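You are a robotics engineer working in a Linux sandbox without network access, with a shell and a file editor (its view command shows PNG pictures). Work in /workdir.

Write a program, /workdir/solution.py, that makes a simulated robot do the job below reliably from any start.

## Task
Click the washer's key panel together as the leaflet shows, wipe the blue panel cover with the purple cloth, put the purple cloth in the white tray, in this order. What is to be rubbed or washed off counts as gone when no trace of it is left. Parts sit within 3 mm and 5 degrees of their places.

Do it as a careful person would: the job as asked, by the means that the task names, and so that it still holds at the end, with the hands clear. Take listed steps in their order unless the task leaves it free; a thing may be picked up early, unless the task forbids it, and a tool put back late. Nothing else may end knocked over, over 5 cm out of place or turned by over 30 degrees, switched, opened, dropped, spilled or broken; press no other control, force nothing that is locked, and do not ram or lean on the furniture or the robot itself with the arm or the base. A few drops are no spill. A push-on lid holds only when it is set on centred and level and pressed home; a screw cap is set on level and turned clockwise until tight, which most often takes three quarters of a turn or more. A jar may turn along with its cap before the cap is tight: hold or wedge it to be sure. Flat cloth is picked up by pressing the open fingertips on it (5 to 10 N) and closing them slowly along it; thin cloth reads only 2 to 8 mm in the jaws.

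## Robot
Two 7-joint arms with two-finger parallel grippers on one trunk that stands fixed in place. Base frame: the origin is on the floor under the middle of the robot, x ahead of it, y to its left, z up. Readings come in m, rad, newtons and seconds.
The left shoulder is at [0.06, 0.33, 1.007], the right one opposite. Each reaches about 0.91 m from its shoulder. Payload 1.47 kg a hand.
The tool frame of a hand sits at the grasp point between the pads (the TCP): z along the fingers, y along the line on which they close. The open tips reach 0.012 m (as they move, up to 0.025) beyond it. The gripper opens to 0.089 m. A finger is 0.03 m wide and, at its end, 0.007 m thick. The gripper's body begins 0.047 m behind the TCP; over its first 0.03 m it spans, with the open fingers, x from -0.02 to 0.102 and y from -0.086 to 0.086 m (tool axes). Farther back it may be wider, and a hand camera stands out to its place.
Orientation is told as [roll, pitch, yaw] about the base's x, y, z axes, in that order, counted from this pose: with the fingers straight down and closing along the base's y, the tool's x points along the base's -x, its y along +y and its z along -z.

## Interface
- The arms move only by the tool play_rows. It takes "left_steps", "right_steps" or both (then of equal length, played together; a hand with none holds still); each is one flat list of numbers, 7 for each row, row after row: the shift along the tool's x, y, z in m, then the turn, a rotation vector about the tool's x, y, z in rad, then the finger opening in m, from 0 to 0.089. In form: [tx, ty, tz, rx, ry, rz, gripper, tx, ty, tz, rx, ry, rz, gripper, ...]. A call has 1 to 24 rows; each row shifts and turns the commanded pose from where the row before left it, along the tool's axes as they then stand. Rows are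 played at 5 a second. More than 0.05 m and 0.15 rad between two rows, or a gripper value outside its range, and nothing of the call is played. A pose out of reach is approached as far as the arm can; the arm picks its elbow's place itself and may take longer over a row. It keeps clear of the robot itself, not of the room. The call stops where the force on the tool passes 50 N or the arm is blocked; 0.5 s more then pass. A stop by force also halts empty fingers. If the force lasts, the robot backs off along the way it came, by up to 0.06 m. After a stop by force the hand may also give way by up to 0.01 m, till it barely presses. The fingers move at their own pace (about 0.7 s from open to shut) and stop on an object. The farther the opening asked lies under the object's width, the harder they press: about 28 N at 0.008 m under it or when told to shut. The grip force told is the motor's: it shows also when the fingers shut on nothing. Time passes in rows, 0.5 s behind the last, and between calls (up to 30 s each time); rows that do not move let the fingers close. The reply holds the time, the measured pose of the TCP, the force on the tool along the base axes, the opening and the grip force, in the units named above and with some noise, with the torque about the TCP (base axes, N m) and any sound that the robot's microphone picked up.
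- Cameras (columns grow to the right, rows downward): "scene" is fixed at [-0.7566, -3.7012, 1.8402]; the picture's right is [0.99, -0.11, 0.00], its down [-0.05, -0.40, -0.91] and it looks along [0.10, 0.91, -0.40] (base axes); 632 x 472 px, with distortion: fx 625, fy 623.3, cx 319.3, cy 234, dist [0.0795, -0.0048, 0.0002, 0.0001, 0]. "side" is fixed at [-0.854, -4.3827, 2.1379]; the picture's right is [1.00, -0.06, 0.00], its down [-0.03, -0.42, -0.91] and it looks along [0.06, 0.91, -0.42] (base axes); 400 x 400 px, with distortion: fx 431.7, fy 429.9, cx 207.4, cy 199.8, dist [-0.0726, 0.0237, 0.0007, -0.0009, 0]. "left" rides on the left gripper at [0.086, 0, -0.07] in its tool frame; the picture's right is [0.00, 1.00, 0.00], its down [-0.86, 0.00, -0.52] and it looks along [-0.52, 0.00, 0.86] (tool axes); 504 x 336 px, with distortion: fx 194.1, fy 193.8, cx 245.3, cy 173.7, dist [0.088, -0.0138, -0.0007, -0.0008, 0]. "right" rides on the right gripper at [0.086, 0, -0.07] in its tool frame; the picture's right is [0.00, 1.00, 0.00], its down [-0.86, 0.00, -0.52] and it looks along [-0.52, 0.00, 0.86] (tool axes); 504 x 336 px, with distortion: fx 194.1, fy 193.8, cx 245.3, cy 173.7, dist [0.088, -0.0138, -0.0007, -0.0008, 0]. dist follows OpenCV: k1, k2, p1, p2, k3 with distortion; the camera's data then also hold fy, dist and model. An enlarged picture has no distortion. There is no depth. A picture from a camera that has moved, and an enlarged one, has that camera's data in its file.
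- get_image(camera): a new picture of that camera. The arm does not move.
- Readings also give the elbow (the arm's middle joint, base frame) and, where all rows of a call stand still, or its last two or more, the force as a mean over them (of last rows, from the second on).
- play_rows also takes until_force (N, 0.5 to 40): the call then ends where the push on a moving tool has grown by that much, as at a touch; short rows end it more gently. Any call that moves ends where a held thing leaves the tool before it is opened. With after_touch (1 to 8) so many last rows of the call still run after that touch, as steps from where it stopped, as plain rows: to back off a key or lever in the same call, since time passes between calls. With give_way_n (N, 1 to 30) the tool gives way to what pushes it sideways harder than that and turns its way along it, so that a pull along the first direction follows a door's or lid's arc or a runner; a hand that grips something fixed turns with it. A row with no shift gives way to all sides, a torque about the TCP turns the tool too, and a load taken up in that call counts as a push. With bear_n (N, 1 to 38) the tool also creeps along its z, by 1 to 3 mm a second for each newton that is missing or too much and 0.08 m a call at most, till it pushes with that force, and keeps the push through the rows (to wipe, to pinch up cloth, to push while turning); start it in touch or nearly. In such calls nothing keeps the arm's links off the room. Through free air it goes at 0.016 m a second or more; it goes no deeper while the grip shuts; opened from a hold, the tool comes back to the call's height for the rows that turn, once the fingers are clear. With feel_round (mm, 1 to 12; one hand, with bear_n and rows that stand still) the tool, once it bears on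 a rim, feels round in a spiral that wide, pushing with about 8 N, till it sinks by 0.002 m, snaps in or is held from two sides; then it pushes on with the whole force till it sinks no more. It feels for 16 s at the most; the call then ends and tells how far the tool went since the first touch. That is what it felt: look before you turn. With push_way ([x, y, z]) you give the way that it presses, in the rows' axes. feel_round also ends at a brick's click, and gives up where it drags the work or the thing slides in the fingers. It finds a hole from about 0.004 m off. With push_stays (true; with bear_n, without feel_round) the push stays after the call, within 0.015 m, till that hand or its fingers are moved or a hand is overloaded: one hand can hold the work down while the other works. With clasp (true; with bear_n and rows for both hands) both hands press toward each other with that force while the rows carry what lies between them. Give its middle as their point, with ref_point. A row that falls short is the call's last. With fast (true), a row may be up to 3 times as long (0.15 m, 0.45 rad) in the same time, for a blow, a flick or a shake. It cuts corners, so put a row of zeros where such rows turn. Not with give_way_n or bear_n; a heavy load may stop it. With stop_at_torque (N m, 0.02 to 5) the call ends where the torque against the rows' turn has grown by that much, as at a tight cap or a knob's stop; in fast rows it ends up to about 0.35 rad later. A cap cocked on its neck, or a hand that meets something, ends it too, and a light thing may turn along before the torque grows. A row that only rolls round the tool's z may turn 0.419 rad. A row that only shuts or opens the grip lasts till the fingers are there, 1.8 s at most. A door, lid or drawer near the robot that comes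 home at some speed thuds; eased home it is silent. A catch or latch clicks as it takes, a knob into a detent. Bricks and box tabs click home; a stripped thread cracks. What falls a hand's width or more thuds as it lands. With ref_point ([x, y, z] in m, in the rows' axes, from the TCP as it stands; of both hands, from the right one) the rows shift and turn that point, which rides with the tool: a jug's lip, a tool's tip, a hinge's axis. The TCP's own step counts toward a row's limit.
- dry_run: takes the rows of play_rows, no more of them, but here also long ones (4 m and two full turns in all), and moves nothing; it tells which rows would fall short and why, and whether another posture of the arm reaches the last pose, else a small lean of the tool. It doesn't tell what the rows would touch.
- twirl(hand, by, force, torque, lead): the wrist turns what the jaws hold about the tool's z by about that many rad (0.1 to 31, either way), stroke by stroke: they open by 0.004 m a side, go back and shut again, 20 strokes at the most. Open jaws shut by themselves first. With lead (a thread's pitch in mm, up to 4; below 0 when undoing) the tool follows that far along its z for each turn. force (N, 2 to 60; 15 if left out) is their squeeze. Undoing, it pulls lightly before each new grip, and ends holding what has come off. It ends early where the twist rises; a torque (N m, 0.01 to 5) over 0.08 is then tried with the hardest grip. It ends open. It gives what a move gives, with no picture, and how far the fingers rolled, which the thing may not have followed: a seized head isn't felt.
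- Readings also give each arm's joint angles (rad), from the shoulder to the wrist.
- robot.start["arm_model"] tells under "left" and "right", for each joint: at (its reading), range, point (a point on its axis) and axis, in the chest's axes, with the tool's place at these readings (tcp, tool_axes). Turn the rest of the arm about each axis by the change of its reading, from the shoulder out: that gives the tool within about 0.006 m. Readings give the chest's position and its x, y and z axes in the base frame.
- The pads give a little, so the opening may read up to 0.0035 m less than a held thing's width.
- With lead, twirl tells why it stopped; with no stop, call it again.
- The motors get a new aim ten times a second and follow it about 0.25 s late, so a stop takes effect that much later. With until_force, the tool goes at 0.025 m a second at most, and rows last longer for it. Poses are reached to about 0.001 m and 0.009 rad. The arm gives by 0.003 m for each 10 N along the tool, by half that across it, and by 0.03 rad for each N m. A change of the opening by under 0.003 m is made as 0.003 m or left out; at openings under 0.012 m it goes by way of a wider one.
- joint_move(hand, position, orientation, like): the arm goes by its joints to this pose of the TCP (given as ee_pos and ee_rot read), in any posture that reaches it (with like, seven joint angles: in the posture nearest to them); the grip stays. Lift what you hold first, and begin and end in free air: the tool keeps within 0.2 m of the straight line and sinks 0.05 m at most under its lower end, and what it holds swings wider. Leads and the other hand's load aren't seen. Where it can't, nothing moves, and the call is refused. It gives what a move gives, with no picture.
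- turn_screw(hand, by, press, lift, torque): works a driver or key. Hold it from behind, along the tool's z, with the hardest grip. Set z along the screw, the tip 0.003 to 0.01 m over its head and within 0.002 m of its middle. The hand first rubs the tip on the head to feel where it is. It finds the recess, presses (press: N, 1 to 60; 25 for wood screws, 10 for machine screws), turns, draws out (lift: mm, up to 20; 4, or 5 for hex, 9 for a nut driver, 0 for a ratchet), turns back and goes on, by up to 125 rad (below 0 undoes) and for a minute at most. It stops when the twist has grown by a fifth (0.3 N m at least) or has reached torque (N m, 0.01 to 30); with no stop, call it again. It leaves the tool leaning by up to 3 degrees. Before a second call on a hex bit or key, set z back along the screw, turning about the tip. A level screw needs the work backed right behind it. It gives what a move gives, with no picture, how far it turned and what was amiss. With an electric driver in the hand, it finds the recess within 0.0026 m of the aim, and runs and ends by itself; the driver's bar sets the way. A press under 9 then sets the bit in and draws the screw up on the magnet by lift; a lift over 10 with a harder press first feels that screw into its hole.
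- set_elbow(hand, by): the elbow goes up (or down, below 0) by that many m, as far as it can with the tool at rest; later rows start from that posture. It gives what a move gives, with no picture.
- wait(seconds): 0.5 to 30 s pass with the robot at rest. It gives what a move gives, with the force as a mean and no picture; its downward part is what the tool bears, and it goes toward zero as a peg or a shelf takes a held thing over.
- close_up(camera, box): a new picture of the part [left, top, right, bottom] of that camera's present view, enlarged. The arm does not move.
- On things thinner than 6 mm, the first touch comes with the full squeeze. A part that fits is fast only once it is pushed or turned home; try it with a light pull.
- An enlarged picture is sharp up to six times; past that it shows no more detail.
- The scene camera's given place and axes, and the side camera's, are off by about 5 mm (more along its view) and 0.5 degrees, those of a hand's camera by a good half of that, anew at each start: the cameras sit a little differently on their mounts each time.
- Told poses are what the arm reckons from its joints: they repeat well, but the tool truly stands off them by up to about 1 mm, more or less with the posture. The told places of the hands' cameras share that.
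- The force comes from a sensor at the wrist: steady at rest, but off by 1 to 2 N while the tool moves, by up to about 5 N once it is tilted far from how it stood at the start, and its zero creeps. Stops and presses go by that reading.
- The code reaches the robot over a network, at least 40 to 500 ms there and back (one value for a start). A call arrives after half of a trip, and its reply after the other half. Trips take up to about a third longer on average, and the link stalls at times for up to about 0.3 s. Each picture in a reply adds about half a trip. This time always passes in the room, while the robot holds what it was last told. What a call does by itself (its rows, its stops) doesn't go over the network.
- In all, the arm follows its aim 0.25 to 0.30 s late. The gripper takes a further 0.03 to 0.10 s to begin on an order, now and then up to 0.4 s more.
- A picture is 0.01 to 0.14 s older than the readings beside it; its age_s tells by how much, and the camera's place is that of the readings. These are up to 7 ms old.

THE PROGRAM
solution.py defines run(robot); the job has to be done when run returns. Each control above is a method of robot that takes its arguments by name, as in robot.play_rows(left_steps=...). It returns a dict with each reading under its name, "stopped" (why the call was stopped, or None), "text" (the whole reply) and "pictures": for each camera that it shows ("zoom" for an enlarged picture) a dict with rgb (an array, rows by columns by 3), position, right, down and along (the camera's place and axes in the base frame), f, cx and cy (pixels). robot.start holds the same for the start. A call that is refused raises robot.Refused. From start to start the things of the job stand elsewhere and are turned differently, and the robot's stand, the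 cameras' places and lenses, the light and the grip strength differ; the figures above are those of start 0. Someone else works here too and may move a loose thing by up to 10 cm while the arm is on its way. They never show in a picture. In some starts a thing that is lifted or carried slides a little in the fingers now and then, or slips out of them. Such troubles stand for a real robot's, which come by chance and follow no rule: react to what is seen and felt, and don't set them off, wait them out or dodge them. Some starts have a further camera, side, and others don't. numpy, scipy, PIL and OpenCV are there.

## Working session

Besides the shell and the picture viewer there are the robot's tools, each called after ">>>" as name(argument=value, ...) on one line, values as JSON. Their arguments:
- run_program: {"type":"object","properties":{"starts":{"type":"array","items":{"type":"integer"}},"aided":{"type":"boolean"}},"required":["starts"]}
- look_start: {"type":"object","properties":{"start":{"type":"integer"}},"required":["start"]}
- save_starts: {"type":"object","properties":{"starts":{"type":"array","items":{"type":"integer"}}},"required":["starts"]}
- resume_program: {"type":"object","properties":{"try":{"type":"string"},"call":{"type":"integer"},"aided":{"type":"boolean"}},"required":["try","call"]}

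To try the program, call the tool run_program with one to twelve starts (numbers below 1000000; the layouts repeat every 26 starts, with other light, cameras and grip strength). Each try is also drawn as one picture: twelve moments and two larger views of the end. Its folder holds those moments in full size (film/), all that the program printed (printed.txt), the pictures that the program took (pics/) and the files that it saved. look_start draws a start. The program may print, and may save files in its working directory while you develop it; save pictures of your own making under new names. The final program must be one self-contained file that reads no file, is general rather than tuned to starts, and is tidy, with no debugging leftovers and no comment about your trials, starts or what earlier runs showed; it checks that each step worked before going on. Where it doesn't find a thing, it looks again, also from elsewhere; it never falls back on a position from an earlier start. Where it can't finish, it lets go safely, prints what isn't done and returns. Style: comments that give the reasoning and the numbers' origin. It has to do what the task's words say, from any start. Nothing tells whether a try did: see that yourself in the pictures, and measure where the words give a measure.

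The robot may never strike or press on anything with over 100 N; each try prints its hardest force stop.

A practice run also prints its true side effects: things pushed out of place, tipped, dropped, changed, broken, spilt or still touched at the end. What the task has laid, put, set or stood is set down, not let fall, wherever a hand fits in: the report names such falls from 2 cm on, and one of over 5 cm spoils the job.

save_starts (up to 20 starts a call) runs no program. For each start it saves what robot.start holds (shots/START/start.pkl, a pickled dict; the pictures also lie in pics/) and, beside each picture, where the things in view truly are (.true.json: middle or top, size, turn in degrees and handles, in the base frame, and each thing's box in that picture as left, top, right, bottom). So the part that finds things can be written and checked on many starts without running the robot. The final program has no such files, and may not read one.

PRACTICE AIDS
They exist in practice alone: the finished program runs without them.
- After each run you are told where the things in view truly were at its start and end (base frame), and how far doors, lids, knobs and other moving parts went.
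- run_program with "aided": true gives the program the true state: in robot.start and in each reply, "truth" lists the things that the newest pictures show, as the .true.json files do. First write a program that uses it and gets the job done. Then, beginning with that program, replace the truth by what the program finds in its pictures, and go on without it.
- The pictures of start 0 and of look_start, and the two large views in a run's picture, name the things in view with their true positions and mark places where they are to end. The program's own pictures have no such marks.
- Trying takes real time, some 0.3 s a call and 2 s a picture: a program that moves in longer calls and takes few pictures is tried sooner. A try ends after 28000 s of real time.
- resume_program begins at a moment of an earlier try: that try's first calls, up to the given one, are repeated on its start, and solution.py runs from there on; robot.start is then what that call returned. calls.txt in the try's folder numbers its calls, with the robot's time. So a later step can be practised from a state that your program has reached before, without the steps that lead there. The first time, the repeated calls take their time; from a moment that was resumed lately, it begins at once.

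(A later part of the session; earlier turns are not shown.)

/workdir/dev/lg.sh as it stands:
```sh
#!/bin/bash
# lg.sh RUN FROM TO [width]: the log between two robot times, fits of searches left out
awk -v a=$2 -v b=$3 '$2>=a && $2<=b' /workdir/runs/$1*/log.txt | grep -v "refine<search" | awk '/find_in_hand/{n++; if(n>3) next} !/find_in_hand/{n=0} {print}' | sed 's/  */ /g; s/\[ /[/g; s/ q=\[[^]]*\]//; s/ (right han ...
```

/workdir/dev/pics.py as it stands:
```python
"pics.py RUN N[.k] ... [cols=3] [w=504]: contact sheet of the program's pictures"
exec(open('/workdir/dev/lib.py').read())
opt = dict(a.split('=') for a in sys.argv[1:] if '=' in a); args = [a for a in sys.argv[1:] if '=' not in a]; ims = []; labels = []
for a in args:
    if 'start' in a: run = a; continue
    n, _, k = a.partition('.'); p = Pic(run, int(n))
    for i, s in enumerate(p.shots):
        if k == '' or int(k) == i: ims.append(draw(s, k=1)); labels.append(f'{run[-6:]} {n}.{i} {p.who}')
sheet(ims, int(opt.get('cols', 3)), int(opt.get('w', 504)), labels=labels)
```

```bash
cd /workdir && ls runs | tail -10 && dev/lg.sh 030_start52 96 160 260
```

```text
028_start44
029_start40
030_start45
030_start46
030_start47
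030_start48
030_start49
030_start50
030_start51
030_start52
 65 96.1 L travel<find n=4 p=[730.8 72. 850.4] a=[0.1 14.9 -0.3] d=[0.1 0.6 -0.6] gap=88.8 F=[0.2 -0.1 -0.3] e=0.25
 66 96.1 PIC 20 left find<fit_board []
 66 96.1 fit board refine<find [760.3 48.8 759.7] [0. 0.1 -89.8] moved [-0.1 0.1 0.3] [0. 0.1 0. ] share 0.88 weak 0.59 n 832
 66 96.1 fit board refine<find [760.3 48.8 759.7] [0. 0.1 -89.8] moved [-0. 0. 0.] [0. 0.1 0. ] share 0.88 weak 0.59 n 829
 66 96.1 ##### Done: the board on its pins
 67 98.1 L park<hand_over_display n=5 p=[731. 71.6 900.2] a=[0.1 15. -0.3] d=[0.3 -0.1 0.5] gap=88.8 F=[-0.1 -0.2 -0.4] e=0.26
 69 102.6 R travel<free_spot n=9 p=[577.8 -20.2 936.8] a=[0.1 31. 0. ] d=[-0.2 -0.3 -0.4] gap=88.8 F=[-0.4 -0.6 0. ] e=-0.27
 70 102.6 PIC 21 right free_spot<hand_over_display []
 71 105.3 R travel<survey n=8 p=[593.3 -230.7 957. ] a=[-0.1 31. 0.1] d=[0.2 -0.7 -0.2] gap=88.8 F=[-0.3 -0.4 -0.1] e=-0.32
 72 105.3 PIC 22 right survey<leads []
 73 108.6 R travel<find n=10 p=[726.4 -281.9 819.5] a=[0. 21.1 -0.1] d=[-0.2 -0.3 -0.3] gap=88.8 F=[0.1 -0.6 0. ] e=-0.32
 75 108.6 PIC 23 right find<hand_over_display [(332, 504)]
 75 108.6 fit display refine<find [749.6 -282.5 741.2] [-2.7 -0.1 -54.9] moved [-0.6 -2.4 4.6] [-2.7 -0.1 -0.1] share 0.77 weak 0.60 n 673
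 75 108.6 fit display refine<find [750.1 -282.1 741.2] [0.2 -0.1 -54.9] moved [0. 0.1 -0.3] [0.2 -0.1 -0. ] share 0.81 weak 0.72 n 708
 76 110.8 R travel<hand_over_display n=4 p=[726.1 -281.8 826.1] a=[0. 21.1 -0.1] d=[-0.4 -0. -0.4] gap=88.8 F=[-0.2 -0.6 -0.1] e=-0.32
 77 116.2 R travel<hand_over_display n=24 p=[757.4 -291.2 818.3] a=[125.1 0.3 0. ] d=[0.4 0.7 0.3] gap=44.4 F=[0. 0.2 -0.3] e=-0.35
 78 117.7 R take<hand_over_display n=4 p=[757.1 -291.7 792. ] a=[125.2 -0.2 0.1] d=[0.1 0.2 -0. ] gap=44.4 F=[0.2 0. -0.2] e=-0.35
 79 119.6 R touch<take n=6 p=[756.8 -292.3 767.9] a=[125.1 -0.1 0.1] d=[-0.3 -0.5 -0.1] gap=44.4 F=[0.2 -0.2 0. ] e=-0.36
 80 120.7 R take<hand_over_display n=2 p=[757. -292.1 768.4] a=[125.1 -0.2 0.1] d=[-0.1 -0.3 0.4] gap=44.4 F=[0.1 -0.3 -0.1] e=-0.36
 81 122.3 R jaws<take n=4 p=[757. -292.2 768.4] a=[125.1 -0.2 0.1] d=[-0.1 -0.4 0.4] gap=28.1 F=[0.1 0. -0.1] e=-0.36
 83 130.4 R carry<hand_over_display n=33 p=[671.4 37.5 779.4] a=[90.1 -0.2 0.2] d=[1.5 -0.4 0.7] gap=28.1 F=[0.1 0. -0.3] e=-0.20
 84 132.7 R touch<hand_over_display n=8 p=[671.7 37.7 768.2] a=[90.1 -0.1 0.2] d=[0. 0. 0.] gap=28.1 F=[0.4 -0.1 0.5] e=-0.20 stopped in row 8 
 85 134.3 R jaws<release n=4 p=[671.8 37.7 768.2] a=[90.1 -0.1 0.2] d=[0.1 0. 0. ] gap=45.5 F=[0. -0.2 0.1] e=-0.20
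 86 136.0 R park<hand_over_display n=8 p=[669.6 36.5 886.5] a=[90.1 -0.1 0.1] d=[0. 0. 0.] gap=45.5 F=[0.3 -0.3 0. ] e=-0.18 right hand out of reach, approached as far as the arm can: row 5 (row 5: the arm is stretched; short by 0.015 m and 0.0 rad)
 86 136.0 ##### the right arm cannot reach that far: once more
 87 140.1 L travel<display_on_header n=17 p=[759.8 208.2 861.9] a=[-89.8 19.7 -0.3] d=[0.2 0. -1.2] gap=88.8 F=[-0.2 0.1 -0.4] e=0.34
 89 140.1 PIC 24 left display_on_header<fit_display [(332, 504)]
 89 140.1 fit other display_on_header<fit_display [763.1 152.7 764.5] [-0. 0.1 -89.8] moved [1.1 3.2 1.8] [-0. 0.1 -0. ] share 0.07 weak 0.00 n 43
 89 140.1 fit board display_on_header<fit_display [761. 48.7 759.7] [-0.1 0. -89.8] moved [0.1 0.7 -0. ] [-0.1 0. -0. ] share 0.70 weak 0.18 n 470
 90 142.5 L travel<find n=7 p=[691.6 115.7 840.4] a=[-82.7 25.4 -5.4] d=[0. 0. 0.] gap=88.8 F=[5.1 1.1 -1.2] e=0.33 stops so far: 1, the hardest at 53 N stopped in row 6: the force on the tool passed its limit at 53 N (the readings are from after the stop) (ha
 90 142.5 ##### the left arm was stopped: stopped in row 6: the force on the tool passed its limit at 53 N (the readings are from after the stop) (hand on the other arm); the commanded pose is now the measured one: once more
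 91 144.2 L park<hand_over_display n=5 p=[692.7 126. 891.1] a=[-82.7 23.5 -4.1] d=[1.1 10.3 -8.6] gap=88.8 F=[6.7 6.7 -11.6] e=0.33 stops so far: 1, the hardest at 53 N
 93 151.3 R travel<free_spot n=19 p=[592.2 -29.8 934.9] a=[-0.5 32.6 1.9] d=[14.2 -9.9 -2.3] gap=88.3 F=[-0.1 -0.6 0. ] e=-0.27 stops so far: 1, the hardest at 53 N
 93 151.3 ##### the right arm cannot get where it should: once more
 95 153.9 R travel<free_spot n=4 p=[578.4 -19.4 936.6] a=[-0.3 30.7 0.1] d=[0.4 0.5 -0.6] gap=88.3 F=[0.1 -0.9 -0.2] e=-0.27 stops so far: 1, the hardest at 53 N
 96 153.9 PIC 25 right free_spot<hand_over_display []
 97 156.5 R travel<survey n=8 p=[592.8 -230.2 957.9] a=[-0.2 30.8 -0.1] d=[-0.3 -0.2 0.7] gap=88.3 F=[-0.4 -0.5 -0.2] e=-0.32 stops so far: 1, the hardest at 53 N
 98 156.5 PIC 26 right survey<leads []
```

View /workdir/runs/030_start45/film.png

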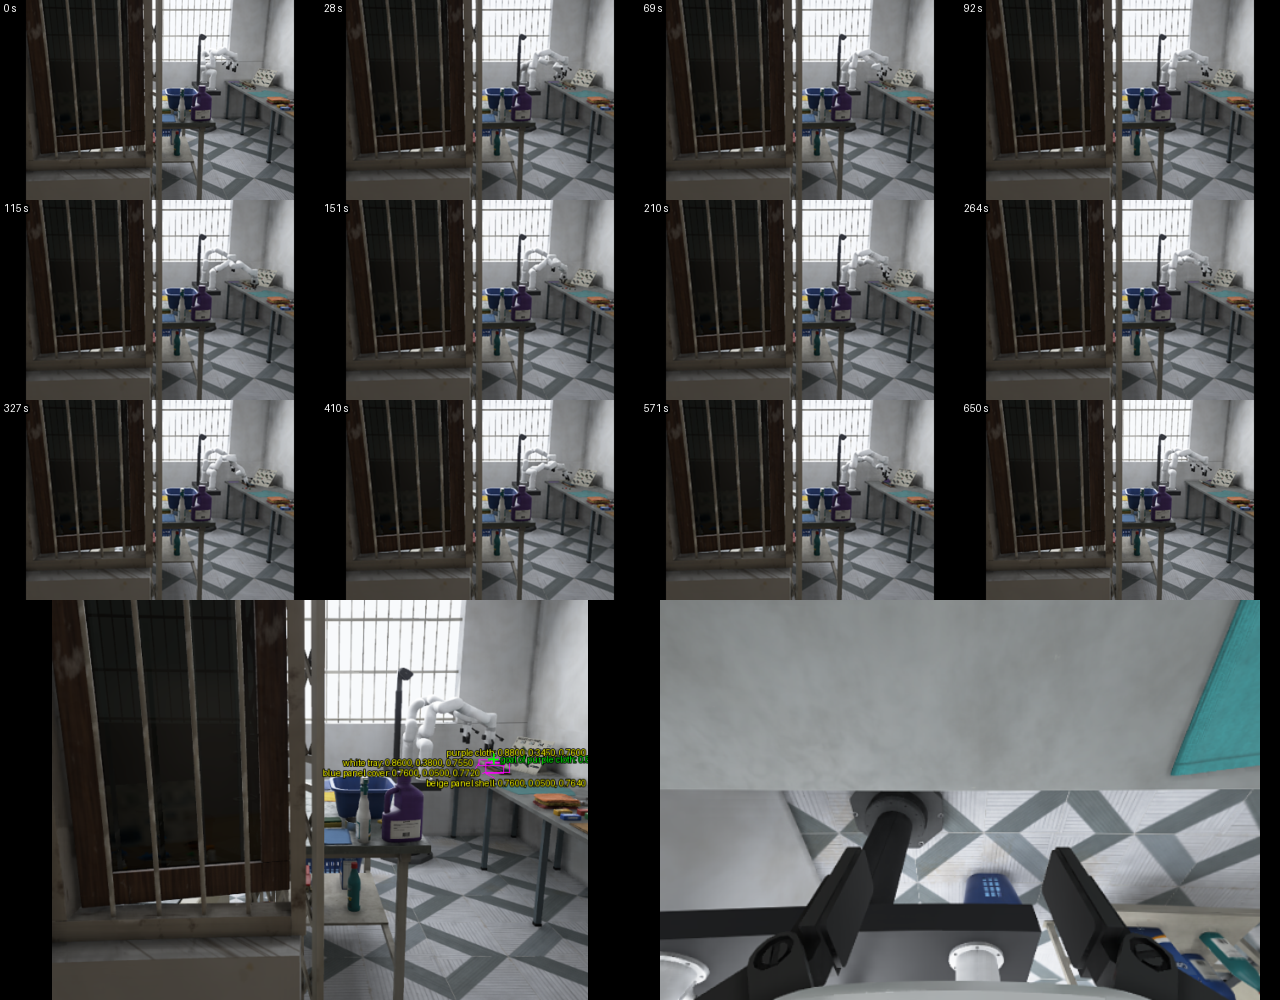

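```bash
cd /workdir && dev/lg.sh 030_start50 105 180 240 | grep -v "fit display refine" | head -70
```

```text
 76 105.7 R touch<take n=6 p=[741.1 -299.9 770.1] a=[69.8 9.8 0.1] d=[-0.4 0. 0.2] gap=45.2 F=[0. 0.3 -0.1] e=-0.38
 77 106.7 R take<hand_over_display n=2 p=[741.2 -300. 770.3] a=[69.8 9.8 0. ] d=[-0.3 -0.1 0.4] gap=45.2 F=[-0.2 0.3 -0.1] e=-0.38
 78 108.5 R jaws<take n=4 p=[741.1 -300. 770.4] a=[69.8 9.8 0. ] d=[-0.4 -0.1 0.5] gap=28.0 F=[-0.2 0.5 0.1] e=-0.38
 80 116.4 R carry<hand_over_display n=33 p=[669.1 49. 780.8] a=[90.1 9.7 0.1] d=[-0.7 0.7 0.3] gap=28.0 F=[-0.1 0.2 0.2] e=-0.23
 81 118.4 R touch<hand_over_display n=8 p=[669.9 49.3 771.8] a=[90.1 9.7 0.1] d=[0. 0. 0.] gap=28.0 F=[0. 0.4 0.2] e=-0.23 stopped in row 7 
 82 120.0 R jaws<release n=4 p=[669.9 49.3 771.8] a=[90.1 9.7 0.1] d=[0. 0. 0.] gap=44.8 F=[-0.1 0.5 0.1] e=-0.23
 83 122.2 R park<hand_over_display n=8 p=[668.9 49.1 900.9] a=[90.1 9.7 0.1] d=[-1. -0.2 -0.3] gap=44.8 F=[-0.3 0.2 0.1] e=-0.22
 85 128.2 L travel<display_on_header n=17 p=[757.9 209.7 862.4] a=[-89.8 19.7 -0.3] d=[-0.3 -0.4 -1.3] gap=88.8 F=[0.3 0.6 0.1] e=0.34
 87 128.2 PIC 23 left display_on_header<fit_display [(332, 504)]
 87 128.2 fit other display_on_header<fit_display [760.6 157.8 764.1] [-0. -0. -89.6] moved [-2.1 2.2 0.8] [-0. -0. 0.1] share 0.05 weak 0.00 n 30
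 87 128.2 fit board display_on_header<fit_display [758.9 50.8 760.2] [-0.1 0. -89.7] moved [-0.1 -0.1 -0.1] [-0.1 0. -0.1] share 0.84 weak 0.67 n 561
 88 130.4 L travel<find n=7 p=[669.8 74.3 836.1] a=[-89.6 20.2 -0.4] d=[-0.2 -0.1 -0.5] gap=88.8 F=[0.4 0.6 -0.1] e=0.31
 90 130.4 PIC 24 left find<fit_display [(332, 504)]
 91 132.1 L take<fit_display n=4 p=[668.2 52.2 800.2] a=[-89.9 20.1 0. ] d=[-0.3 0.5 -0. ] gap=44.8 F=[0.3 0.3 0. ] e=0.30
 92 133.8 L touch<take n=6 p=[668.5 52. 776. ] a=[-90. 20.1 0.1] d=[0.2 0.1 -0.2] gap=44.8 F=[0. 0.4 0.3] e=0.29
 93 134.8 L take<fit_display n=2 p=[668.3 52. 776. ] a=[-89.9 20.1 0. ] d=[-0. 0.1 -0.2] gap=44.8 F=[0.1 0.4 0.2] e=0.29
 94 136.4 L jaws<take n=4 p=[668.4 52. 776.1] a=[-89.9 20.1 0.1] d=[0.1 0.1 -0.1] gap=28.0 F=[0.2 0.4 0.4] e=0.29
 95 139.5 L carry<fit_display n=16 p=[757.8 156. 813.1] a=[-89.9 20.1 0. ] d=[0. 0. 0.] gap=0.0 F=[0.4 0.6 0.1] e=0.32 stopped in row 14: the held thing left the tool; the commanded pose is now the measured one
 96 141.1 L withdraw<insist n=5 p=[757.5 155.9 825.1] a=[-89.9 20.1 0.1] d=[-0.3 -0.1 -0.2] gap=0.0 F=[0.3 0.5 0. ] e=0.32
 96 141.1 ##### the black display slipped out of the fingers: once more
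 97 142.7 L travel<display_on_header n=5 p=[758. 210.3 863.2] a=[-89.9 20. -0. ] d=[-0.2 0.1 -0.4] gap=88.8 F=[0.2 0.5 0. ] e=0.34
 99 142.7 PIC 25 left display_on_header<fit_display [(332, 504)]
 99 142.7 fit other display_on_header<fit_display [759.9 159. 755. ] [0. -0.5 -90.7] moved [-3.2 1.5 -8.2] [0. -0.5 -0.9] share 0.47 weak 0.00 n 282
 99 142.7 fit board display_on_header<fit_display [758.7 50.7 759.8] [-0. 0.1 -89.8] moved [0.1 -0.1 -0.4] [-0. 0.1 -0. ] share 0.48 weak 0.06 n 320
 100 144.9 L travel<find n=7 p=[668.5 76.9 836.5] a=[-89.9 20. -0. ] d=[0.1 0.2 0.3] gap=88.8 F=[0.2 0.5 0.2] e=0.31
 102 144.9 PIC 26 left find<fit_display [(332, 504)]
 103 150.1 L travel<survey n=16 p=[583.7 79.8 956.8] a=[0. 31.1 0.1] d=[0.6 -0.2 0.8] gap=88.8 F=[0.1 0.4 0. ] e=0.29
 104 150.1 PIC 27 left survey<leads []
 105 155.8 L travel<find n=18 p=[746.7 136.8 870.1] a=[92.9 18.6 -10.4] d=[0.1 -0.1 -0.3] gap=88.8 F=[0.1 0.3 0.2] e=0.20
 107 155.8 PIC 28 left find<fit_display [(332, 504)]
 109 163.9 L travel<find n=28 p=[752.3 184.3 860.9] a=[-90.4 20.2 -0.2] d=[-0.5 0.3 -0.4] gap=88.8 F=[0.2 0.4 0. ] e=0.35
 111 163.9 PIC 29 left find<fit_display [(332, 504)]
 112 165.5 L take<fit_display n=4 p=[752.2 160.4 825.1] a=[-90.4 19.7 0.2] d=[0.1 0.9 -0.2] gap=45.2 F=[0. 0.6 0.1] e=0.34
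 113 167.3 L touch<take n=6 p=[752. 160. 800.7] a=[-90.4 19.7 0.1] d=[-0.2 0. -0.5] gap=45.2 F=[0.1 0.4 0.1] e=0.35
 114 168.3 L take<fit_display n=2 p=[752.2 159.9 801.1] a=[-90.4 19.7 0.2] d=[0. -0.1 -0.1] gap=45.2 F=[0. 0.5 0.2] e=0.35
 115 174.5 L jaws<take n=4 p=[751. 159.5 801.2] a=[-90.3 19.7 -0.1] d=[-1.2 -0.5 0. ] gap=31.2 F=[-3.3 1.3 1.2] e=0.35
 116 176.1 L jaws<take n=4 p=[751.8 159.6 801.3] a=[-90.3 20.2 -0.1] d=[-0.4 -0.4 0.1] gap=45.2 F=[0.2 0.5 0.2] e=0.34
 117 178.0 L withdraw<insist n=6 p=[752. 160. 824.6] a=[-90.3 20.2 -0.1] d=[-0.2 0. -0.7] gap=45.2 F=[0.3 0.6 -0.2] e=0.34
 117 178.0 ##### the jaws did not close on the black display: once more
 118 179.6 L travel<display_on_header n=5 p=[758.2 210.4 862.9] a=[-89.8 20.1 -0.1] d=[0. 0.2 -0.7] gap=88.8 F=[0.1 0.5 0. ] e=0.36
 120 179.6 PIC 30 left display_on_header<fit_display [(332, 504)]
 120 179.6 fit other display_on_header<fit_display [758.6 158.1 757.1] [0. -0.2 -89.8] moved [-2.3 0.2 -6.1] [0. -0.2 -0.1] share 0.48 weak 0.07 n 285
 120 179.6 fit board display_on_header<fit_display [759.4 50.5 760. ] [-0.1 0.1 -89.8] moved [0.3 0.5 -0.2] [-0.1 0.1 -0.1] share 0.50 weak 0.13 n 336
```

```bash
cd /workdir && dev/lg.sh 030_start46 105 190 240 | head -60
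```

```text
 73 108.0 R travel<find n=10 p=[714.5 -306.9 816.6] a=[0.2 21.2 0. ] d=[-0.2 0.3 -0.1] gap=88.7 F=[0. -0.2 0.1] e=-0.33
 75 108.0 PIC 23 right find<hand_over_display [(332, 504)]
 75 108.0 fit display refine<find [736.6 -307.6 725.9] [-6.9 -3.1 -56.1] moved [-2.4 -0.6 -7.7] [0.3 -0.4 1.2] share 0.01 weak 0.00 n 5
 76 110.4 R travel<find n=4 p=[715.1 -307. 826.4] a=[0.2 21.2 0.1] d=[0.5 0.1 0.1] gap=88.7 F=[-0.1 -0.1 -0.2] e=-0.33
 77 112.4 R travel<find n=7 p=[775.8 -317.7 822.4] a=[0. 25.8 -0.2] d=[0.8 0.6 0.1] gap=88.7 F=[0. -0.2 -0.1] e=-0.33
 79 112.4 PIC 24 right find<hand_over_display [(332, 504)]
 79 112.4 fit display refine<find [806.1 -318.3 741.7] [0.7 -0.1 -56.9] moved [-0.2 -0.2 0.1] [0.7 -0.1 -0.2] share 0.84 weak 0.79 n 736
 79 112.4 fit display refine<find [806.1 -318.3 741.8] [0.4 -0.1 -56.9] moved [0. 0.1 0.5] [0.4 -0.1 -0. ] share 0.84 weak 0.80 n 734
 81 119.4 R travel<hand_over_display n=26 p=[808.2 -331.5 823. ] a=[123. 0.1 -11.9] d=[0. -0.2 0.2] gap=45.2 F=[0. 0. 0.1] e=-0.38
 82 120.9 R take<hand_over_display n=4 p=[804.2 -334.1 795.9] a=[123. 0.1 -11.9] d=[0.2 -0.1 -0.4] gap=45.2 F=[-0.1 -0.1 0. ] e=-0.38
 83 122.8 R touch<take n=6 p=[808.3 -331.4 772.4] a=[123. 0.1 -11.8] d=[0. -0.1 -0.2] gap=45.2 F=[0.1 -0.2 0. ] e=-0.38
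 84 123.9 R take<hand_over_display n=2 p=[808.3 -331.2 772.2] a=[123. 0.1 -11.9] d=[0. 0.1 -0.4] gap=45.2 F=[0.1 -0.1 0. ] e=-0.38
 85 126.2 R jaws<take n=4 p=[809.8 -331.3 776.6] a=[123. -0.2 -12.2] d=[1.5 0. 4. ] gap=0.0 F=[0.4 0. 4.8] e=-0.38
 86 128.5 R jaws<take n=4 p=[809.8 -331.2 776.6] a=[123. -0.2 -12.2] d=[1.5 0.1 4. ] gap=45.2 F=[0. 0.1 0.1] e=-0.38
 87 130.9 R withdraw<insist n=9 p=[808.7 -331. 825.7] a=[122.9 -0. -11.9] d=[0.4 0.3 -0.6] gap=45.2 F=[-0.1 -0.2 0. ] e=-0.38
 87 130.9 ##### the jaws did not close on the black display: once more
 89 137.6 R travel<free_spot n=24 p=[578.1 -20.4 936.6] a=[0.3 31.3 -0.1] d=[0.1 -0.5 -0.4] gap=88.7 F=[0.1 -0.1 -0.3] e=-0.27
 90 137.6 PIC 25 right free_spot<hand_over_display []
 91 140.2 R travel<survey n=8 p=[592.8 -229.7 955.7] a=[0.3 30.8 -0.2] d=[-0.3 0.3 -1.3] gap=88.7 F=[-0.1 0.1 0. ] e=-0.32
 92 140.2 PIC 26 right survey<leads []
 93 143.7 R travel<find n=11 p=[788.2 -313.2 818.8] a=[0. 26. -0.1] d=[-0.3 -0.1 0.1] gap=88.7 F=[0.2 0.1 -0.1] e=-0.32
 95 143.7 PIC 27 right find<hand_over_display [(332, 504)]
 95 143.7 fit display refine<find [816.7 -312.7 741.6] [0.2 -0.1 -57.8] moved [-2.2 -1.4 3.3] [8.2 0.6 0.3] share 0.83 weak 0.80 n 733
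 95 143.7 fit display refine<find [816.6 -312.7 741.6] [0.1 -0.1 -57.8] moved [0. 0. 0.3] [0.1 -0.1 -0. ] share 0.83 weak 0.81 n 733
 96 145.6 R travel<find n=4 p=[788.4 -313.3 825.9] a=[0. 26. -0.1] d=[0. -0.2 -0.4] gap=88.7 F=[-0.1 0. -0.2] e=-0.32
 97 147.5 R travel<find n=6 p=[784.9 -312.2 822.6] a=[0. 26. -0.1] d=[-0.3 0.5 0.3] gap=88.7 F=[-0.1 0.1 -0.1] e=-0.32
 99 147.5 PIC 28 right find<hand_over_display [(332, 504)]
 99 147.5 fit display refine<find [817. -312.8 741.8] [1.1 -0.1 -57.8] moved [0.2 0.3 0.2] [1.1 -0.1 0. ] share 0.84 weak 0.82 n 739
 99 147.5 fit display refine<find [816.9 -312.8 741.9] [0.6 -0.1 -57.8] moved [0. 0.2 0.6] [0.6 -0.1 0. ] share 0.84 weak 0.81 n 735
 101 154.3 R travel<hand_over_display n=25 p=[818.5 -325.9 822.8] a=[122.3 0.2 -11.9] d=[-0.3 -0.1 -0.1] gap=44.7 F=[-0.1 -0.1 -0.1] e=-0.36
 102 155.7 R take<hand_over_display n=4 p=[815.1 -328.4 796.4] a=[122.3 -0.1 -12.2] d=[0.5 0. 0. ] gap=44.7 F=[0. 0.1 -0.1] e=-0.37
 103 157.6 R touch<take n=6 p=[819.4 -325.5 773.2] a=[122.3 -0.1 -12.2] d=[0.3 0.3 0.3] gap=44.7 F=[0. -0.1 0. ] e=-0.36
 104 158.7 R take<hand_over_display n=2 p=[819.3 -325.7 773.2] a=[122.3 -0.1 -12.2] d=[0.2 0.1 0.3] gap=44.7 F=[0. 0. -0.1] e=-0.36
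 105 160.6 R jaws<take n=4 p=[820.4 -326.2 777. ] a=[122.2 -0.1 -12.4] d=[1.3 -0.4 4.1] gap=0.0 F=[0.2 -0.1 4.5] e=-0.36
 106 162.8 R jaws<take n=4 p=[820.3 -326.1 777. ] a=[122.2 -0.1 -12.5] d=[1.2 -0.3 4.1] gap=44.4 F=[0.1 0.2 0. ] e=-0.36
 107 165.3 R withdraw<insist n=9 p=[818.9 -325.8 826.3] a=[122.2 0.2 -12.1] d=[-0.2 -0. 0. ] gap=44.4 F=[0.1 0. 0. ] e=-0.36
 107 165.3 ##### the jaws did not close on the black display: once more
 109 171.9 R travel<free_spot n=24 p=[579.4 -19.8 938.4] a=[-0.1 30.9 0.1] d=[1.4 0.1 1.4] gap=88.7 F=[-0.2 0. 0. ] e=-0.26
 110 171.9 PIC 29 right free_spot<hand_over_display []
 111 174.5 R travel<survey n=8 p=[592.6 -229.8 956.9] a=[0. 31. 0.1] d=[-0.5 0.2 -0.1] gap=88.7 F=[-0.1 0. 0. ] e=-0.32
 112 174.5 PIC 30 right survey<leads []
 113 178.0 R travel<find n=11 p=[797.6 -307.9 819.6] a=[0. 26.1 -0.2] d=[0.2 0.2 0.2] gap=88.7 F=[-0.1 0.1 -0.2] e=-0.32
 115 178.0 PIC 31 right find<hand_over_display [(332, 504)]
 115 178.0 fit display refine<find [825.7 -308.1 741.6] [0.3 -0.1 -57.2] moved [-1.6 -1.3 2.6] [8.4 -0.3 -0.1] share 0.83 weak 0.80 n 729
 115 178.0 fit display refine<find [825.7 -308.1 741.6] [0.2 -0.1 -57.2] moved [0. 0. 0.3] [0.2 -0.1 -0. ] share 0.83 weak 0.80 n 730
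 116 179.9 R travel<find n=4 p=[797.4 -308. 826.5] a=[0. 26.1 -0.2] d=[-0.1 -0. 0.2] gap=88.7 F=[-0.1 0. -0.1] e=-0.32
 117 181.8 R travel<find n=6 p=[794.4 -308. 822.6] a=[0. 26.1 -0.2] d=[0.1 0.1 0.3] gap=88.7 F=[0. 0. 0.] e=-0.32
 119 181.8 PIC 32 right find<hand_over_display [(332, 504)]
 119 181.8 fit display refine<find [826.1 -308.2 741.7] [1.3 -0. -57.2] moved [0.3 0.3 0.1] [1.3 -0. -0. ] share 0.84 weak 0.80 n 739
 119 181.8 fit display refine<find [826. -308.3 741.8] [0.2 -0.1 -57.2] moved [0. 0.1 0.5] [0.2 -0.1 0. ] share 0.84 weak 0.80 n 715
 120 186.8 R travel<hand_over_display n=26 p=[819.5 -319.4 825.9] a=[99.3 4.9 -9.8] d=[0. 0. 0.] gap=45.2 F=[-0.2 0.1 0.3] e=-0.34 right hand out of reach, approached as far as the arm can: row 18 (row 18: the arm is stretched; short by 0.0
 120 186.8 ##### the right arm cannot reach that far: once more
```

```bash
cd /workdir && dev/lg.sh 030_start52 545 575 230 | head -40; echo; dev/lg.sh 030_start45 538 651 200 | grep -v "fit " | head -90
```

```text
 350 545.1 R travel<survey n=9 p=[593. -229.5 957.4] a=[0.1 30.9 -0.1] d=[-0.1 0.5 0.2] gap=88.8 F=[-0.4 -0.5 -0.4] e=-0.32 stops so far: 1, the hardest at 53 N
 351 545.1 PIC 65 right survey<find_cap []
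 352 547.9 R travel<find_cap n=8 p=[624.5 -299.9 839.6] a=[-30.1 23.9 0. ] d=[0.6 -0.6 0.6] gap=88.8 F=[-1.1 -0.8 -0.3] e=-0.32 stops so far: 1, the hardest at 53 N
 354 547.9 PIC 66 right find_cap<take_cap [(332, 504)]
 354 547.9 fit cap find_cap<take_cap [645.1 -313.5 741.6] [0. 0. -30.] moved [-0. -1.7 0.1] [0. 0. -0.] share 0.92 weak 0.91 n 145
 355 550.0 R take<take_cap n=4 p=[644.5 -313.5 802.8] a=[-29.9 24. 0. ] d=[-0.2 -0.3 -0.2] gap=32.0 F=[-0.8 -0.8 -0.1] e=-0.32 stops so far: 1, the hardest at 53 N
 356 551.8 R touch<take n=6 p=[644.9 -313.6 779.4] a=[-29.9 24. 0. ] d=[0.3 -0.2 0.5] gap=32.0 F=[-0.7 -0.5 -0.3] e=-0.31 stops so far: 1, the hardest at 53 N
 357 552.9 R take<take_cap n=2 p=[644.8 -313.8 779.5] a=[-29.9 24. 0. ] d=[0.2 -0.4 0.6] gap=32.0 F=[-0.9 -0.5 -0.2] e=-0.31 stops so far: 1, the hardest at 53 N
 358 554.8 R jaws<take n=4 p=[644.7 -313.7 778.4] a=[-29.9 24. 0. ] d=[0.1 -0.3 -0.5] gap=19.6 F=[-1. -0.8 -0.1] e=-0.31 stops so far: 1, the hardest at 53 N
 359 558.5 R carry<insert_cap n=22 p=[705.6 -114.8 826.1] a=[0.3 24. -0.5] d=[0. 0. 0.] gap=0.0 F=[-0.6 -0.3 0. ] e=-0.29 stops so far: 1, the hardest at 53 N stopped in row 16: the held thing left the tool; the commanded pose is 
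 359 558.5 ##### the green cap slipped out of the fingers: once more
 360 560.3 R travel<caps_in_holes n=6 p=[722.8 -38.7 876.6] a=[-0. 31. 0.3] d=[0. 0.2 0.2] gap=88.8 F=[-0.6 -0.5 -0.2] e=-0.25 stops so far: 1, the hardest at 53 N
 362 560.3 PIC 67 right caps_in_holes<fit_cap [(332, 504)]
 362 560.3 fit cover caps_in_holes<fit_cap [760. 51. 767.] [-0.1 0.2 -90.1] moved [0.1 -0.1 0.3] [-0.1 0.2 -0. ] share 0.64 weak 0.18 n 876
 362 560.3 fit other caps_in_holes<fit_cap [759.4 40.3 770.5] [-0. -0. -90.1] moved [0.7 -0.6 -1.5] [-0. -0. -0.] share 0.98 weak 0.98 n 60
 362 560.3 fit other caps_in_holes<fit_cap [759.4 10.4 771. ] [0. -0. -90.1] moved [0.6 -0.5 -1. ] [0. -0. 0.] share 1.00 weak 1.00 n 61
 362 560.3 fit other caps_in_holes<fit_cap [759.4 -19.4 771.8] [0. 0. -90.1] moved [0.4 -0.5 -0.2] [0. 0. -0.] share 1.00 weak 1.00 n 61
 362 560.3 fit other caps_in_holes<fit_cap [759.3 -48.8 771.4] [0. -0. -90.1] moved [-0.1 -0.6 -0.6] [0. -0. 0.] share 1.00 weak 1.00 n 61
 362 560.3 fit other caps_in_holes<fit_cap [759.7 -81.5 772.7] [-0. 0. -90.1] moved [-0.5 -0.2 0.7] [-0. 0. -0.] share 0.97 weak 0.97 n 59
 362 560.3 fit other caps_in_holes<fit_cap [760.3 -114.2 772.6] [-0. 0. -90.1] moved [0.2 0.5 0.6] [-0. 0. 0.] share 0.23 weak 0.23 n 14
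 363 563.3 R travel<survey n=9 p=[593. -229.8 957. ] a=[0.2 30.9 -0.1] d=[-0.1 0.2 -0.2] gap=88.8 F=[-0.7 -0.4 -0.3] e=-0.32 stops so far: 1, the hardest at 53 N
 364 563.3 PIC 68 right survey<find_cap []
 365 565.8 R travel<find_cap n=7 p=[639.7 -161.7 838.9] a=[-14.9 24.3 -0.2] d=[0.3 -0.3 -0.1] gap=88.8 F=[-0.3 -0.4 -0.3] e=-0.29 stops so far: 1, the hardest at 53 N
 367 565.8 PIC 69 right find_cap<take_cap [(332, 504)]
 367 565.8 fit cap find_cap<take_cap [664.9 -168.3 741.6] [-0. 0. -15.] moved [0.9 -0. 0.1] [-0. 0. 0.] share 0.66 weak 0.64 n 104
 368 568.5 R travel<survey n=8 p=[623.3 0.2 957.8] a=[-0.1 30.9 0.2] d=[0.2 0.2 0.6] gap=88.8 F=[-0.6 -0.4 -0.4] e=-0.26 stops so far: 1, the hardest at 53 N
 369 568.5 PIC 70 right survey<find_cap []
 370 571.2 R travel<find_cap n=8 p=[638.9 -155.8 838.5] a=[-15.1 24. -0.1] d=[-0.5 -0.4 -0.5] gap=88.8 F=[-0.6 -0.7 -0.2] e=-0.29 stops so far: 1, the hardest at 53 N
 372 571.2 PIC 71 right find_cap<take_cap [(332, 504)]
 372 571.2 fit cap find_cap<take_cap [663.2 -164.7 741.3] [-0. 0. -15.] moved [-0.1 -2.8 -0.2] [-0. 0. -0.] share 0.56 weak 0.52 n 88
 373 573.7 R travel<survey n=7 p=[713.4 -200. 957.5] a=[0. 30.9 0. ] d=[0.3 0. 0.3] gap=88.8 F=[-0.6 -0.2 -0.2] e=-0.33 stops so far: 1, the hardest at 53 N
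 374 573.7 PIC 72 right survey<find_cap []

 366 538.2 ##### Done: the check of the caps
 367 540.4 L travel<survey n=8 p=[582.9 79.3 955.9] a=[-0. 30.8 0. ] d=[-0.2 -0.7 -0. ] gap=88.8 F=[-1.3 -1.2 1. ] e=0.29
 368 540.4 PIC 67 left survey<leads []
 369 543.3 L travel<find_cloth n=10 p=[599.9 372. 918.2] a=[-0. 25.9 -0.1] d=[0.1 0.2 -0.3] gap=88.8 F=[-0.9 -1.1 0.6] e=0.33
 370 543.3 PIC 68 left find_cloth<take_cloth []
 371 548.6 L travel<take_cloth n=20 p=[624.2 377.9 820.8] a=[-90. -0. 0.1] d=[0.8 -0. -0.2] gap=59.6 F=[0.1 0. 0.1] e=0.35
 372 553.4 L touch<pinch n=25 p=[624.8 378.1 766.5] a=[-90. -0. 0.1] d=[0. 0. 0.] gap=60.0 F=[0. 0.2 2.4] e=0.35 stopped in row 21
 373 555.3 L pinch<take_cloth n=6 p=[624.7 377.9 765.5] a=[-90. -0. 0.3] d=[-0.1 -0.2 -1. ] gap=60.5 F=[-0.3 -0.2 6.9] e=0.35
 374 561.1 L pinch<take_cloth n=23 p=[625.9 378. 770. ] a=[-90. -0.1 0.2] d=[1.1 -0.1 3.5] gap=6.9 F=[1.7 0. 5.9] e=0.35
 375 563.1 L rise<pinch n=7 p=[624.2 378.2 790.3] a=[-89.9 -0.1 0.2] d=[-0. 0.3 0.3] gap=6.9 F=[0.2 -0.1 -0.4] e=0.35
 376 565.5 L rise<pinch n=9 p=[624.7 377.7 905.7] a=[-90. -0.1 0.2] d=[0.5 -0.3 0.5] gap=6.9 F=[0. -0.3 0.2] e=0.35
 377 570.6 L wipe<insist n=22 p=[762. 150.7 835. ] a=[-65.5 25. -0.3] d=[-0.7 -0.9 -0. ] gap=6.9 F=[-0.6 0. 0.4] e=0.31
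 378 573.6 L touch<wipe n=15 p=[762.6 151.1 816.8] a=[-65.5 25. -0.2] d=[0. 0. 0.] gap=6.9 F=[-0.3 0.1 2.3] e=0.31 stopped in row 12
 379 574.7 L wipe<insist n=2 p=[762.6 151.2 816.8] a=[-65.5 25. -0.2] d=[0. 0.1 0. ] gap=6.9 F=[-0.1 0. 2.2] e=0.31
 380 576.3 L bear<wipe n=5 p=[761.7 151.2 815.2] a=[-65.6 25.2 -0. ] d=[0.5 -0.2 2.5] gap=6.9 F=[0.5 -0.1 4.7] e=0.31
 381 581.7 L wipe<insist n=24 p=[762.4 149.3 814.4] a=[-65.5 25. 0.2] d=[-0.3 -2.3 1.7] gap=6.9 F=[0. -1.5 3.7] e=0.31
 382 583.1 L bear<wipe n=4 p=[762.4 149.8 813.9] a=[-65.6 25.1 0.4] d=[0.6 -2. 3.9] gap=6.9 F=[0.2 -1.3 5.9] e=0.31
 383 588.6 L wipe<insist n=24 p=[762.7 148.4 813.9] a=[-65.3 25.3 0. ] d=[-0. -3.2 3.9] gap=6.9 F=[0.1 -2.2 5.3] e=0.31
 384 590.0 L bear<wipe n=4 p=[762.6 148.6 813.8] a=[-65.3 25.4 0.1] d=[0.3 -3.1 4.8] gap=6.9 F=[0.4 -2.5 6.2] e=0.31
 385 595.4 L wipe<insist n=24 p=[775.9 148.2 813.8] a=[-65.3 25.3 0.1] d=[0.2 -3.3 4.8] gap=6.9 F=[0.2 -2.4 5.4] e=0.31
 386 596.8 L bear<wipe n=4 p=[775.8 148.5 813.7] a=[-65.3 25.4 0.1] d=[0.4 -3.1 5.7] gap=6.9 F=[0.7 -2.9 5.9] e=0.31
 387 602.3 L wipe<insist n=24 p=[776.2 147.8 813.7] a=[-65.3 25.4 0.1] d=[0.5 -3.7 5.7] gap=6.9 F=[0.7 -2.2 5.7] e=0.31
 388 603.7 L bear<wipe n=4 p=[776.3 148. 813.7] a=[-65.3 25.4 0.2] d=[0.8 -3.6 6.4] gap=6.9 F=[0.6 -2.2 5.9] e=0.31
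 389 609.1 L wipe<insist n=24 p=[752.4 147.2 813.4] a=[-65.3 25.4 0.1] d=[0.7 -4.4 6.1] gap=6.9 F=[-0.3 -2.3 6. ] e=0.32
 390 610.6 L bear<wipe n=4 p=[752.3 147.4 813.4] a=[-65.3 25.4 0.1] d=[0.7 -4.3 6.5] gap=6.9 F=[-0.6 -2. 6.1] e=0.32
 391 616.0 L wipe<insist n=24 p=[752.3 148.5 813.4] a=[-65.3 25.3 0.2] d=[0.6 -3.1 6.5] gap=6.9 F=[0.6 -2.1 5.7] e=0.31
 392 618.2 L rise<wipe n=8 p=[751.2 150.6 908.7] a=[-65.1 25. -0.1] d=[-0.5 -1. 1.8] gap=6.9 F=[-0.5 0.2 0.1] e=0.32
 393 620.2 L travel<smudges n=7 p=[676.5 181.8 889.6] a=[-90.4 26.1 0. ] d=[-0. -0.9 0.8] gap=6.9 F=[0.2 0.9 0.3] e=0.35
 395 620.2 PIC 69 left smudges<wipe [(332, 504)]
 396 622.4 L travel<smudges n=6 p=[761.7 272.5 889.1] a=[-90.4 26.1 0.1] d=[-0.4 0.2 0.3] gap=6.9 F=[0.2 1. 0.2] e=0.37
 398 622.4 PIC 70 left smudges<wipe [(332, 504)]
 399 624.7 L travel<smudges n=7 p=[641. 183.4 889. ] a=[-90.1 26. -0.3] d=[-0.5 0.5 0.2] gap=6.9 F=[0.2 0.6 0. ] e=0.35
 401 624.7 PIC 71 left smudges<wipe [(332, 504)]
 401 624.7 ##### Done: the cover wiped
 402 628.6 L travel<survey n=15 p=[583.2 79.8 956.4] a=[0.2 30.8 0.1] d=[0.1 -0.2 0.5] gap=6.4 F=[-1. -1.2 0.4] e=0.29
 403 628.6 PIC 72 left survey<leads []
 404 632.1 L travel<find n=10 p=[795.7 295.6 936.1] a=[0. 31.1 0.2] d=[0.1 -0.3 0.2] gap=6.4 F=[-1. -1.2 0.9] e=0.33
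 405 632.1 PIC 73 left find<stow_cloth []
 406 633.7 L travel<find n=4 p=[807.5 298.7 935.7] a=[0. 31.1 0.2] d=[-0.2 -0.5 0.7] gap=6.4 F=[-1.1 -1.2 0.6] e=0.33
 407 633.7 PIC 74 left find<stow_cloth []
 408 638.5 L stow_cloth<insist n=20 p=[860.8 330. 802.2] a=[-0.1 30.1 -0.4] d=[0.2 -0.3 0. ] gap=6.4 F=[-1.2 -0.7 0.7] e=0.34
 409 641.7 L touch<stow_cloth n=20 p=[861.1 329.9 781.8] a=[-0.1 30.1 -0.4] d=[0. 0. 0.] gap=6.4 F=[-1.2 -0.8 2.6] e=0.34 stopped in row 13
 410 643.5 L jaws<release n=4 p=[861.1 330.1 781.8] a=[-0.1 30.1 -0.3] d=[0. 0.2 0. ] gap=44.4 F=[-1.5 -0.8 1.3] e=0.34
 411 646.0 L rise<stow_cloth n=9 p=[861.3 329.6 861.9] a=[-0.1 30.1 -0.4] d=[0.2 -0.3 0.1] gap=44.4 F=[-1. -1. 0.7] e=0.34
 412 647.6 L travel<find_cloth n=5 p=[826.5 369.4 903.9] a=[0.2 31. -0.1] d=[-0.5 -1. -0.1] gap=88.8 F=[-1.3 -1.1 0.7] e=0.36
 413 647.6 PIC 75 left find_cloth<stow_cloth []
 414 649.6 ##### Done: the cloth in the tray
```

```bash
cd /workdir && cat dev/lib.py; grep -n "PIC" runs/030_start45/log.txt | tail -8;  grep -n "PIC" runs/030_start48/log.txt | tail -12; dev/lg.sh 030_start48 489 499 200 | grep -v "^.*fit cap" | head -30
```

```text
import pickle, glob, time, sys, os
for f in sorted(glob.glob('/workdir/src/*.py')): exec(open(f).read())
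np.set_printoptions(suppress=True, linewidth=220, precision=2)
def show(p): return f"{(p.t*1000).round(1)} {np.degrees(Rotation.from_matrix(p.R).as_euler('xyz')).round(1)}"
def R_(run): return glob.glob(f'/workdir/runs/{run}*')[0]
class Pic:
    def __init__(s, run, n):
        d = pickle.load(open(f'{R_(run)}/shots/{n:03d}.pkl', 'rb')); s.__dict__.update(d)
        s.shots = [Shot(p, d['gap'], Pose(*d['mount']), d['tint']) for p in d['pics']]
        s.tool, s.held = Pose(*d['tool']), Pose(*d['held']); s.expected = s.tool @ s.held
def features(shapes, pose, shots):
    out = {}
    for sh in shots:
        e = find_edges(shapes, pose, sh, 0.8*MM)
        if not e: continue
        miss = ((sh.project(pose.carry(e[0])) - e[1]) * e[2]).sum(1) / e[3]
        met = (e[4] > 0) & (abs(miss) < np.maximum(0.4*MM, 0.6/e[3]))
        for k in set(e[5]): out.setdefault(int(k), []).extend(zip(met[e[5] == k], miss[e[5] == k]*1000))
    return {k: (len(v), round(float(np.mean([a for a, b in v])), 2), round(float(np.median([b for a, b in v])), 2)) for k, v in sorted(out.items())}
def draw(shot, shapes=(), pose=None, k=1.5, w=None):
    if w: k = w/shot.rgb.shape[1]
    im = cv2.resize(shot.rgb.astype(np.uint8)[:, :, ::-1], None, fx=k, fy=k, interpolation=cv2.INTER_CUBIC)
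    for sh in shapes:
        P, _ = sh.outline(pose.inverse().carry(shot.pose.t)); W = pose.carry(P)
        for (u, v), ok in zip(shot.project(W), shot.sees(W)):
            if abs(u) < 2000 and abs(v) < 2000: cv2.circle(im, (int(round(((u+.5)*k-.5)*8)), int(round(((v+.5)*k-.5)*8))), 5, (0, 255, 255) if ok else (0, 0, 255), -1, cv2.LINE_AA, 3)
    return im
def sheet(ims, cols=3, w=504, out='/workdir/pics/a.png', labels=None):
    h = int(w*2/3); cs = []
    for i, im in enumerate(ims):
        k = min(w/im.shape[1], h/im.shape[0]); im = cv2.resize(im, None, fx=k, fy=k, interpolation=cv2.INTER_AREA if k < 1 else cv2.INTER_CUBIC)[:h, :w]
        c = np.zeros((h, w, 3), np.uint8); c[:im.shape[0], :im.shape[1]] = im
        if labels: cv2.putText(c, str(labels[i]), (4, 16), 0, 0.5, (0, 255, 255), 1)
        cs.append(c)
    while len(cs) % cols: cs.append(np.zeros_like(cs[0]))
    cv2.imwrite(out, np.vstack([np.hstack(cs[i:i+cols]) for i in range(0, len(cs), cols)]))
473: 370  543.3 PIC 68 left find_cloth<take_cloth []
497: 395  620.2 PIC 69 left smudges<wipe [(332, 504)]
500: 398  622.4 PIC 70 left smudges<wipe [(332, 504)]
503: 401  624.7 PIC 71 left smudges<wipe [(332, 504)]
507: 403  628.6 PIC 72 left survey<leads []
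513: 405  632.1 PIC 73 left find<stow_cloth []
517: 407  633.7 PIC 74 left find<stow_cloth []
525: 413  647.6 PIC 75 left find_cloth<stow_cloth []
436: 357  492.5 PIC 64 right caps_in_holes<check_caps [(332, 504)]
446: 360  494.1 PIC 65 right caps_in_holes<check_caps [(332, 504)]
457: 364  499.6 PIC 66 left survey<leads []
459: 366  502.4 PIC 67 left find_cloth<take_cloth []
483: 391  577.7 PIC 68 left smudges<wipe [(332, 504)]
486: 394  579.6 PIC 69 left smudges<wipe [(332, 504)]
489: 397  581.8 PIC 70 left smudges<wipe [(332, 504)]
493: 399  585.5 PIC 71 left survey<leads []
495: 401  590.1 PIC 72 left survey<leads []
501: 403  592.6 PIC 73 left find<stow_cloth []
505: 405  594.1 PIC 74 left find<stow_cloth []
513: 411  607.3 PIC 75 left find_cloth<stow_cloth []
 351 489.2 R rise<press_home n=4 p=[764.6 -117. 830.4] a=[-0.1 24.1 -0.3] d=[0.3 -0.2 0.2] gap=0.0 F=[-0.6 0.6 0.5] e=-0.29
 351 489.2 ##### Done: the green cap in hole 6
 352 490.9 R travel<caps_in_holes n=6 p=[723.3 -41.4 876.3] a=[0.1 30.7 0.2] d=[0.2 -0.4 0.7] gap=88.8 F=[-0.5 0.6 0.4] e=-0.26
 354 490.9 PIC 63 right caps_in_holes<check_caps [(332, 504)]
 354 490.9 fit cover caps_in_holes<check_caps [760.5 49.4 768.3] [0.1 -0. -90.1] moved [-0.4 -0. 2.5] [0.1 -0. 0. ] share 0.58 weak 0.02 n 801
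 354 490.9 fit other caps_in_holes<check_caps [760.3 39. 771.1] [0. 0. -90.1] moved [0.4 -0.2 -2.2] [0. 0. -0.] share 0.57 weak 0.57 n 35
 354 490.9 fit other caps_in_holes<check_caps [760.1 8.1 771.8] [0. 0. -90.1] moved [1.2 -0.3 -1.5] [0. 0. 0.] share 1.00 weak 1.00 n 61
 354 490.9 fit other caps_in_holes<check_caps [760.1 -21.7 773.1] [0. 0. -90.1] moved [1.1 -0.3 -0.2] [0. 0. -0.] share 1.00 weak 1.00 n 61
 354 490.9 fit other caps_in_holes<check_caps [760.1 -51. 773.9] [0. 0. -90.1] moved [0.4 -0.3 0.6] [0. 0. -0.] share 1.00 weak 1.00 n 61
 354 490.9 fit other caps_in_holes<check_caps [760. -83.6 773.5] [0. 0. -90.1] moved [-0.1 -0.2 0.2] [0. 0. -0.] share 0.98 weak 0.98 n 60
 354 490.9 fit other caps_in_holes<check_caps [759.9 -115.3 772.9] [0. 0. -90.1] moved [-0.4 -0.2 -0.4] [0. 0. 0.] share 1.00 weak 1.00 n 61
 354 490.9 ##### not all caps are seen in their holes: once more
 355 492.5 R travel<caps_in_holes n=4 p=[723. -40.3 878.4] a=[0.1 30.7 0.2] d=[-0.1 0.3 0.4] gap=88.8 F=[-0.6 0.4 0.4] e=-0.26
 357 492.5 PIC 64 right caps_in_holes<check_caps [(332, 504)]
 357 492.5 fit cover caps_in_holes<check_caps [760.6 49.3 768.2] [0. 0. -90.1] moved [0. 0.1 -0.1] [0. 0. -0.] share 0.57 weak 0.04 n 791
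 357 492.5 fit other caps_in_holes<check_caps [760.4 38.9 771. ] [0. 0. -90.1] moved [0.4 -0.3 -2.2] [0. 0. 0.] share 0.56 weak 0.56 n 34
 357 492.5 fit other caps_in_holes<check_caps [760.2 8. 771.7] [0. 0. -90.1] moved [1.3 -0.4 -1.5] [0. 0. 0.] share 1.00 weak 1.00 n 61
 357 492.5 fit other caps_in_holes<check_caps [760.1 -21.8 773. ] [0. 0. -90.1] moved [1.1 -0.3 -0.2] [0. 0. -0.] share 1.00 weak 1.00 n 61
 357 492.5 fit other caps_in_holes<check_caps [760.1 -51. 773.9] [-0. 0. -90.1] moved [0.4 -0.2 0.7] [-0. 0. -0.] share 1.00 weak 1.00 n 61
 357 492.5 fit other caps_in_holes<check_caps [760.1 -83.6 773.4] [-0. 0. -90.1] moved [-0.1 -0.2 0.2] [-0. 0. 0.] share 0.98 weak 0.98 n 60
 357 492.5 fit other caps_in_holes<check_caps [760. -115.3 772.8] [0. 0. -90.1] moved [-0.4 -0.2 -0.4] [0. 0. -0.] share 0.98 weak 0.98 n 60
 357 492.5 ##### not all caps are seen in their holes: once more
 358 494.1 R travel<caps_in_holes n=4 p=[722.7 -40.9 877.5] a=[0.1 31.2 0.2] d=[-0.5 -0.2 -0.4] gap=88.8 F=[-0.6 0.5 0.3] e=-0.26
 360 494.1 PIC 65 right caps_in_holes<check_caps [(332, 504)]
 360 494.1 fit cover caps_in_holes<check_caps [760.7 49.6 768.4] [0.1 0. -90.1] moved [-0.3 0.1 0.2] [0.1 0. 0. ] share 0.57 weak 0.02 n 781
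 360 494.1 fit other caps_in_holes<check_caps [760.6 39.3 770.9] [-0. -0. -90.1] moved [0.2 -0.1 -2.5] [-0. -0. -0.] share 0.62 weak 0.62 n 38
 360 494.1 fit other caps_in_holes<check_caps [760.3 8.3 771.7] [0. 0. -90.1] moved [1.2 -0.3 -1.6] [0. 0. 0.] share 0.98 weak 0.98 n 60
 360 494.1 fit other caps_in_holes<check_caps [760.2 -21.6 773.3] [0. 0. -90.1] moved [1.2 -0.3 -0.1] [0. 0. -0.] share 1.00 weak 1.00 n 61
 360 494.1 fit other caps_in_holes<check_caps [760.2 -50.8 773.9] [0. 0. -90.1] moved [0.4 -0.3 0.6] [0. 0. -0.] share 1.00 weak 1.00 n 61
 360 494.1 fit other caps_in_holes<check_caps [760.1 -83.3 773.5] [-0. 0. -90.1] moved [-0.1 -0.3 0.1] [-0. 0. -0.] share 0.98 weak 0.98 n 60
```

```bash
cd /workdir && python dev/pics.py 030_start45 69 70 71 74 75 030_start52 69.1 030_start50 25.1 29.1 030_start48 63.1 cols=4 w=450
```

```text
(no output)
```

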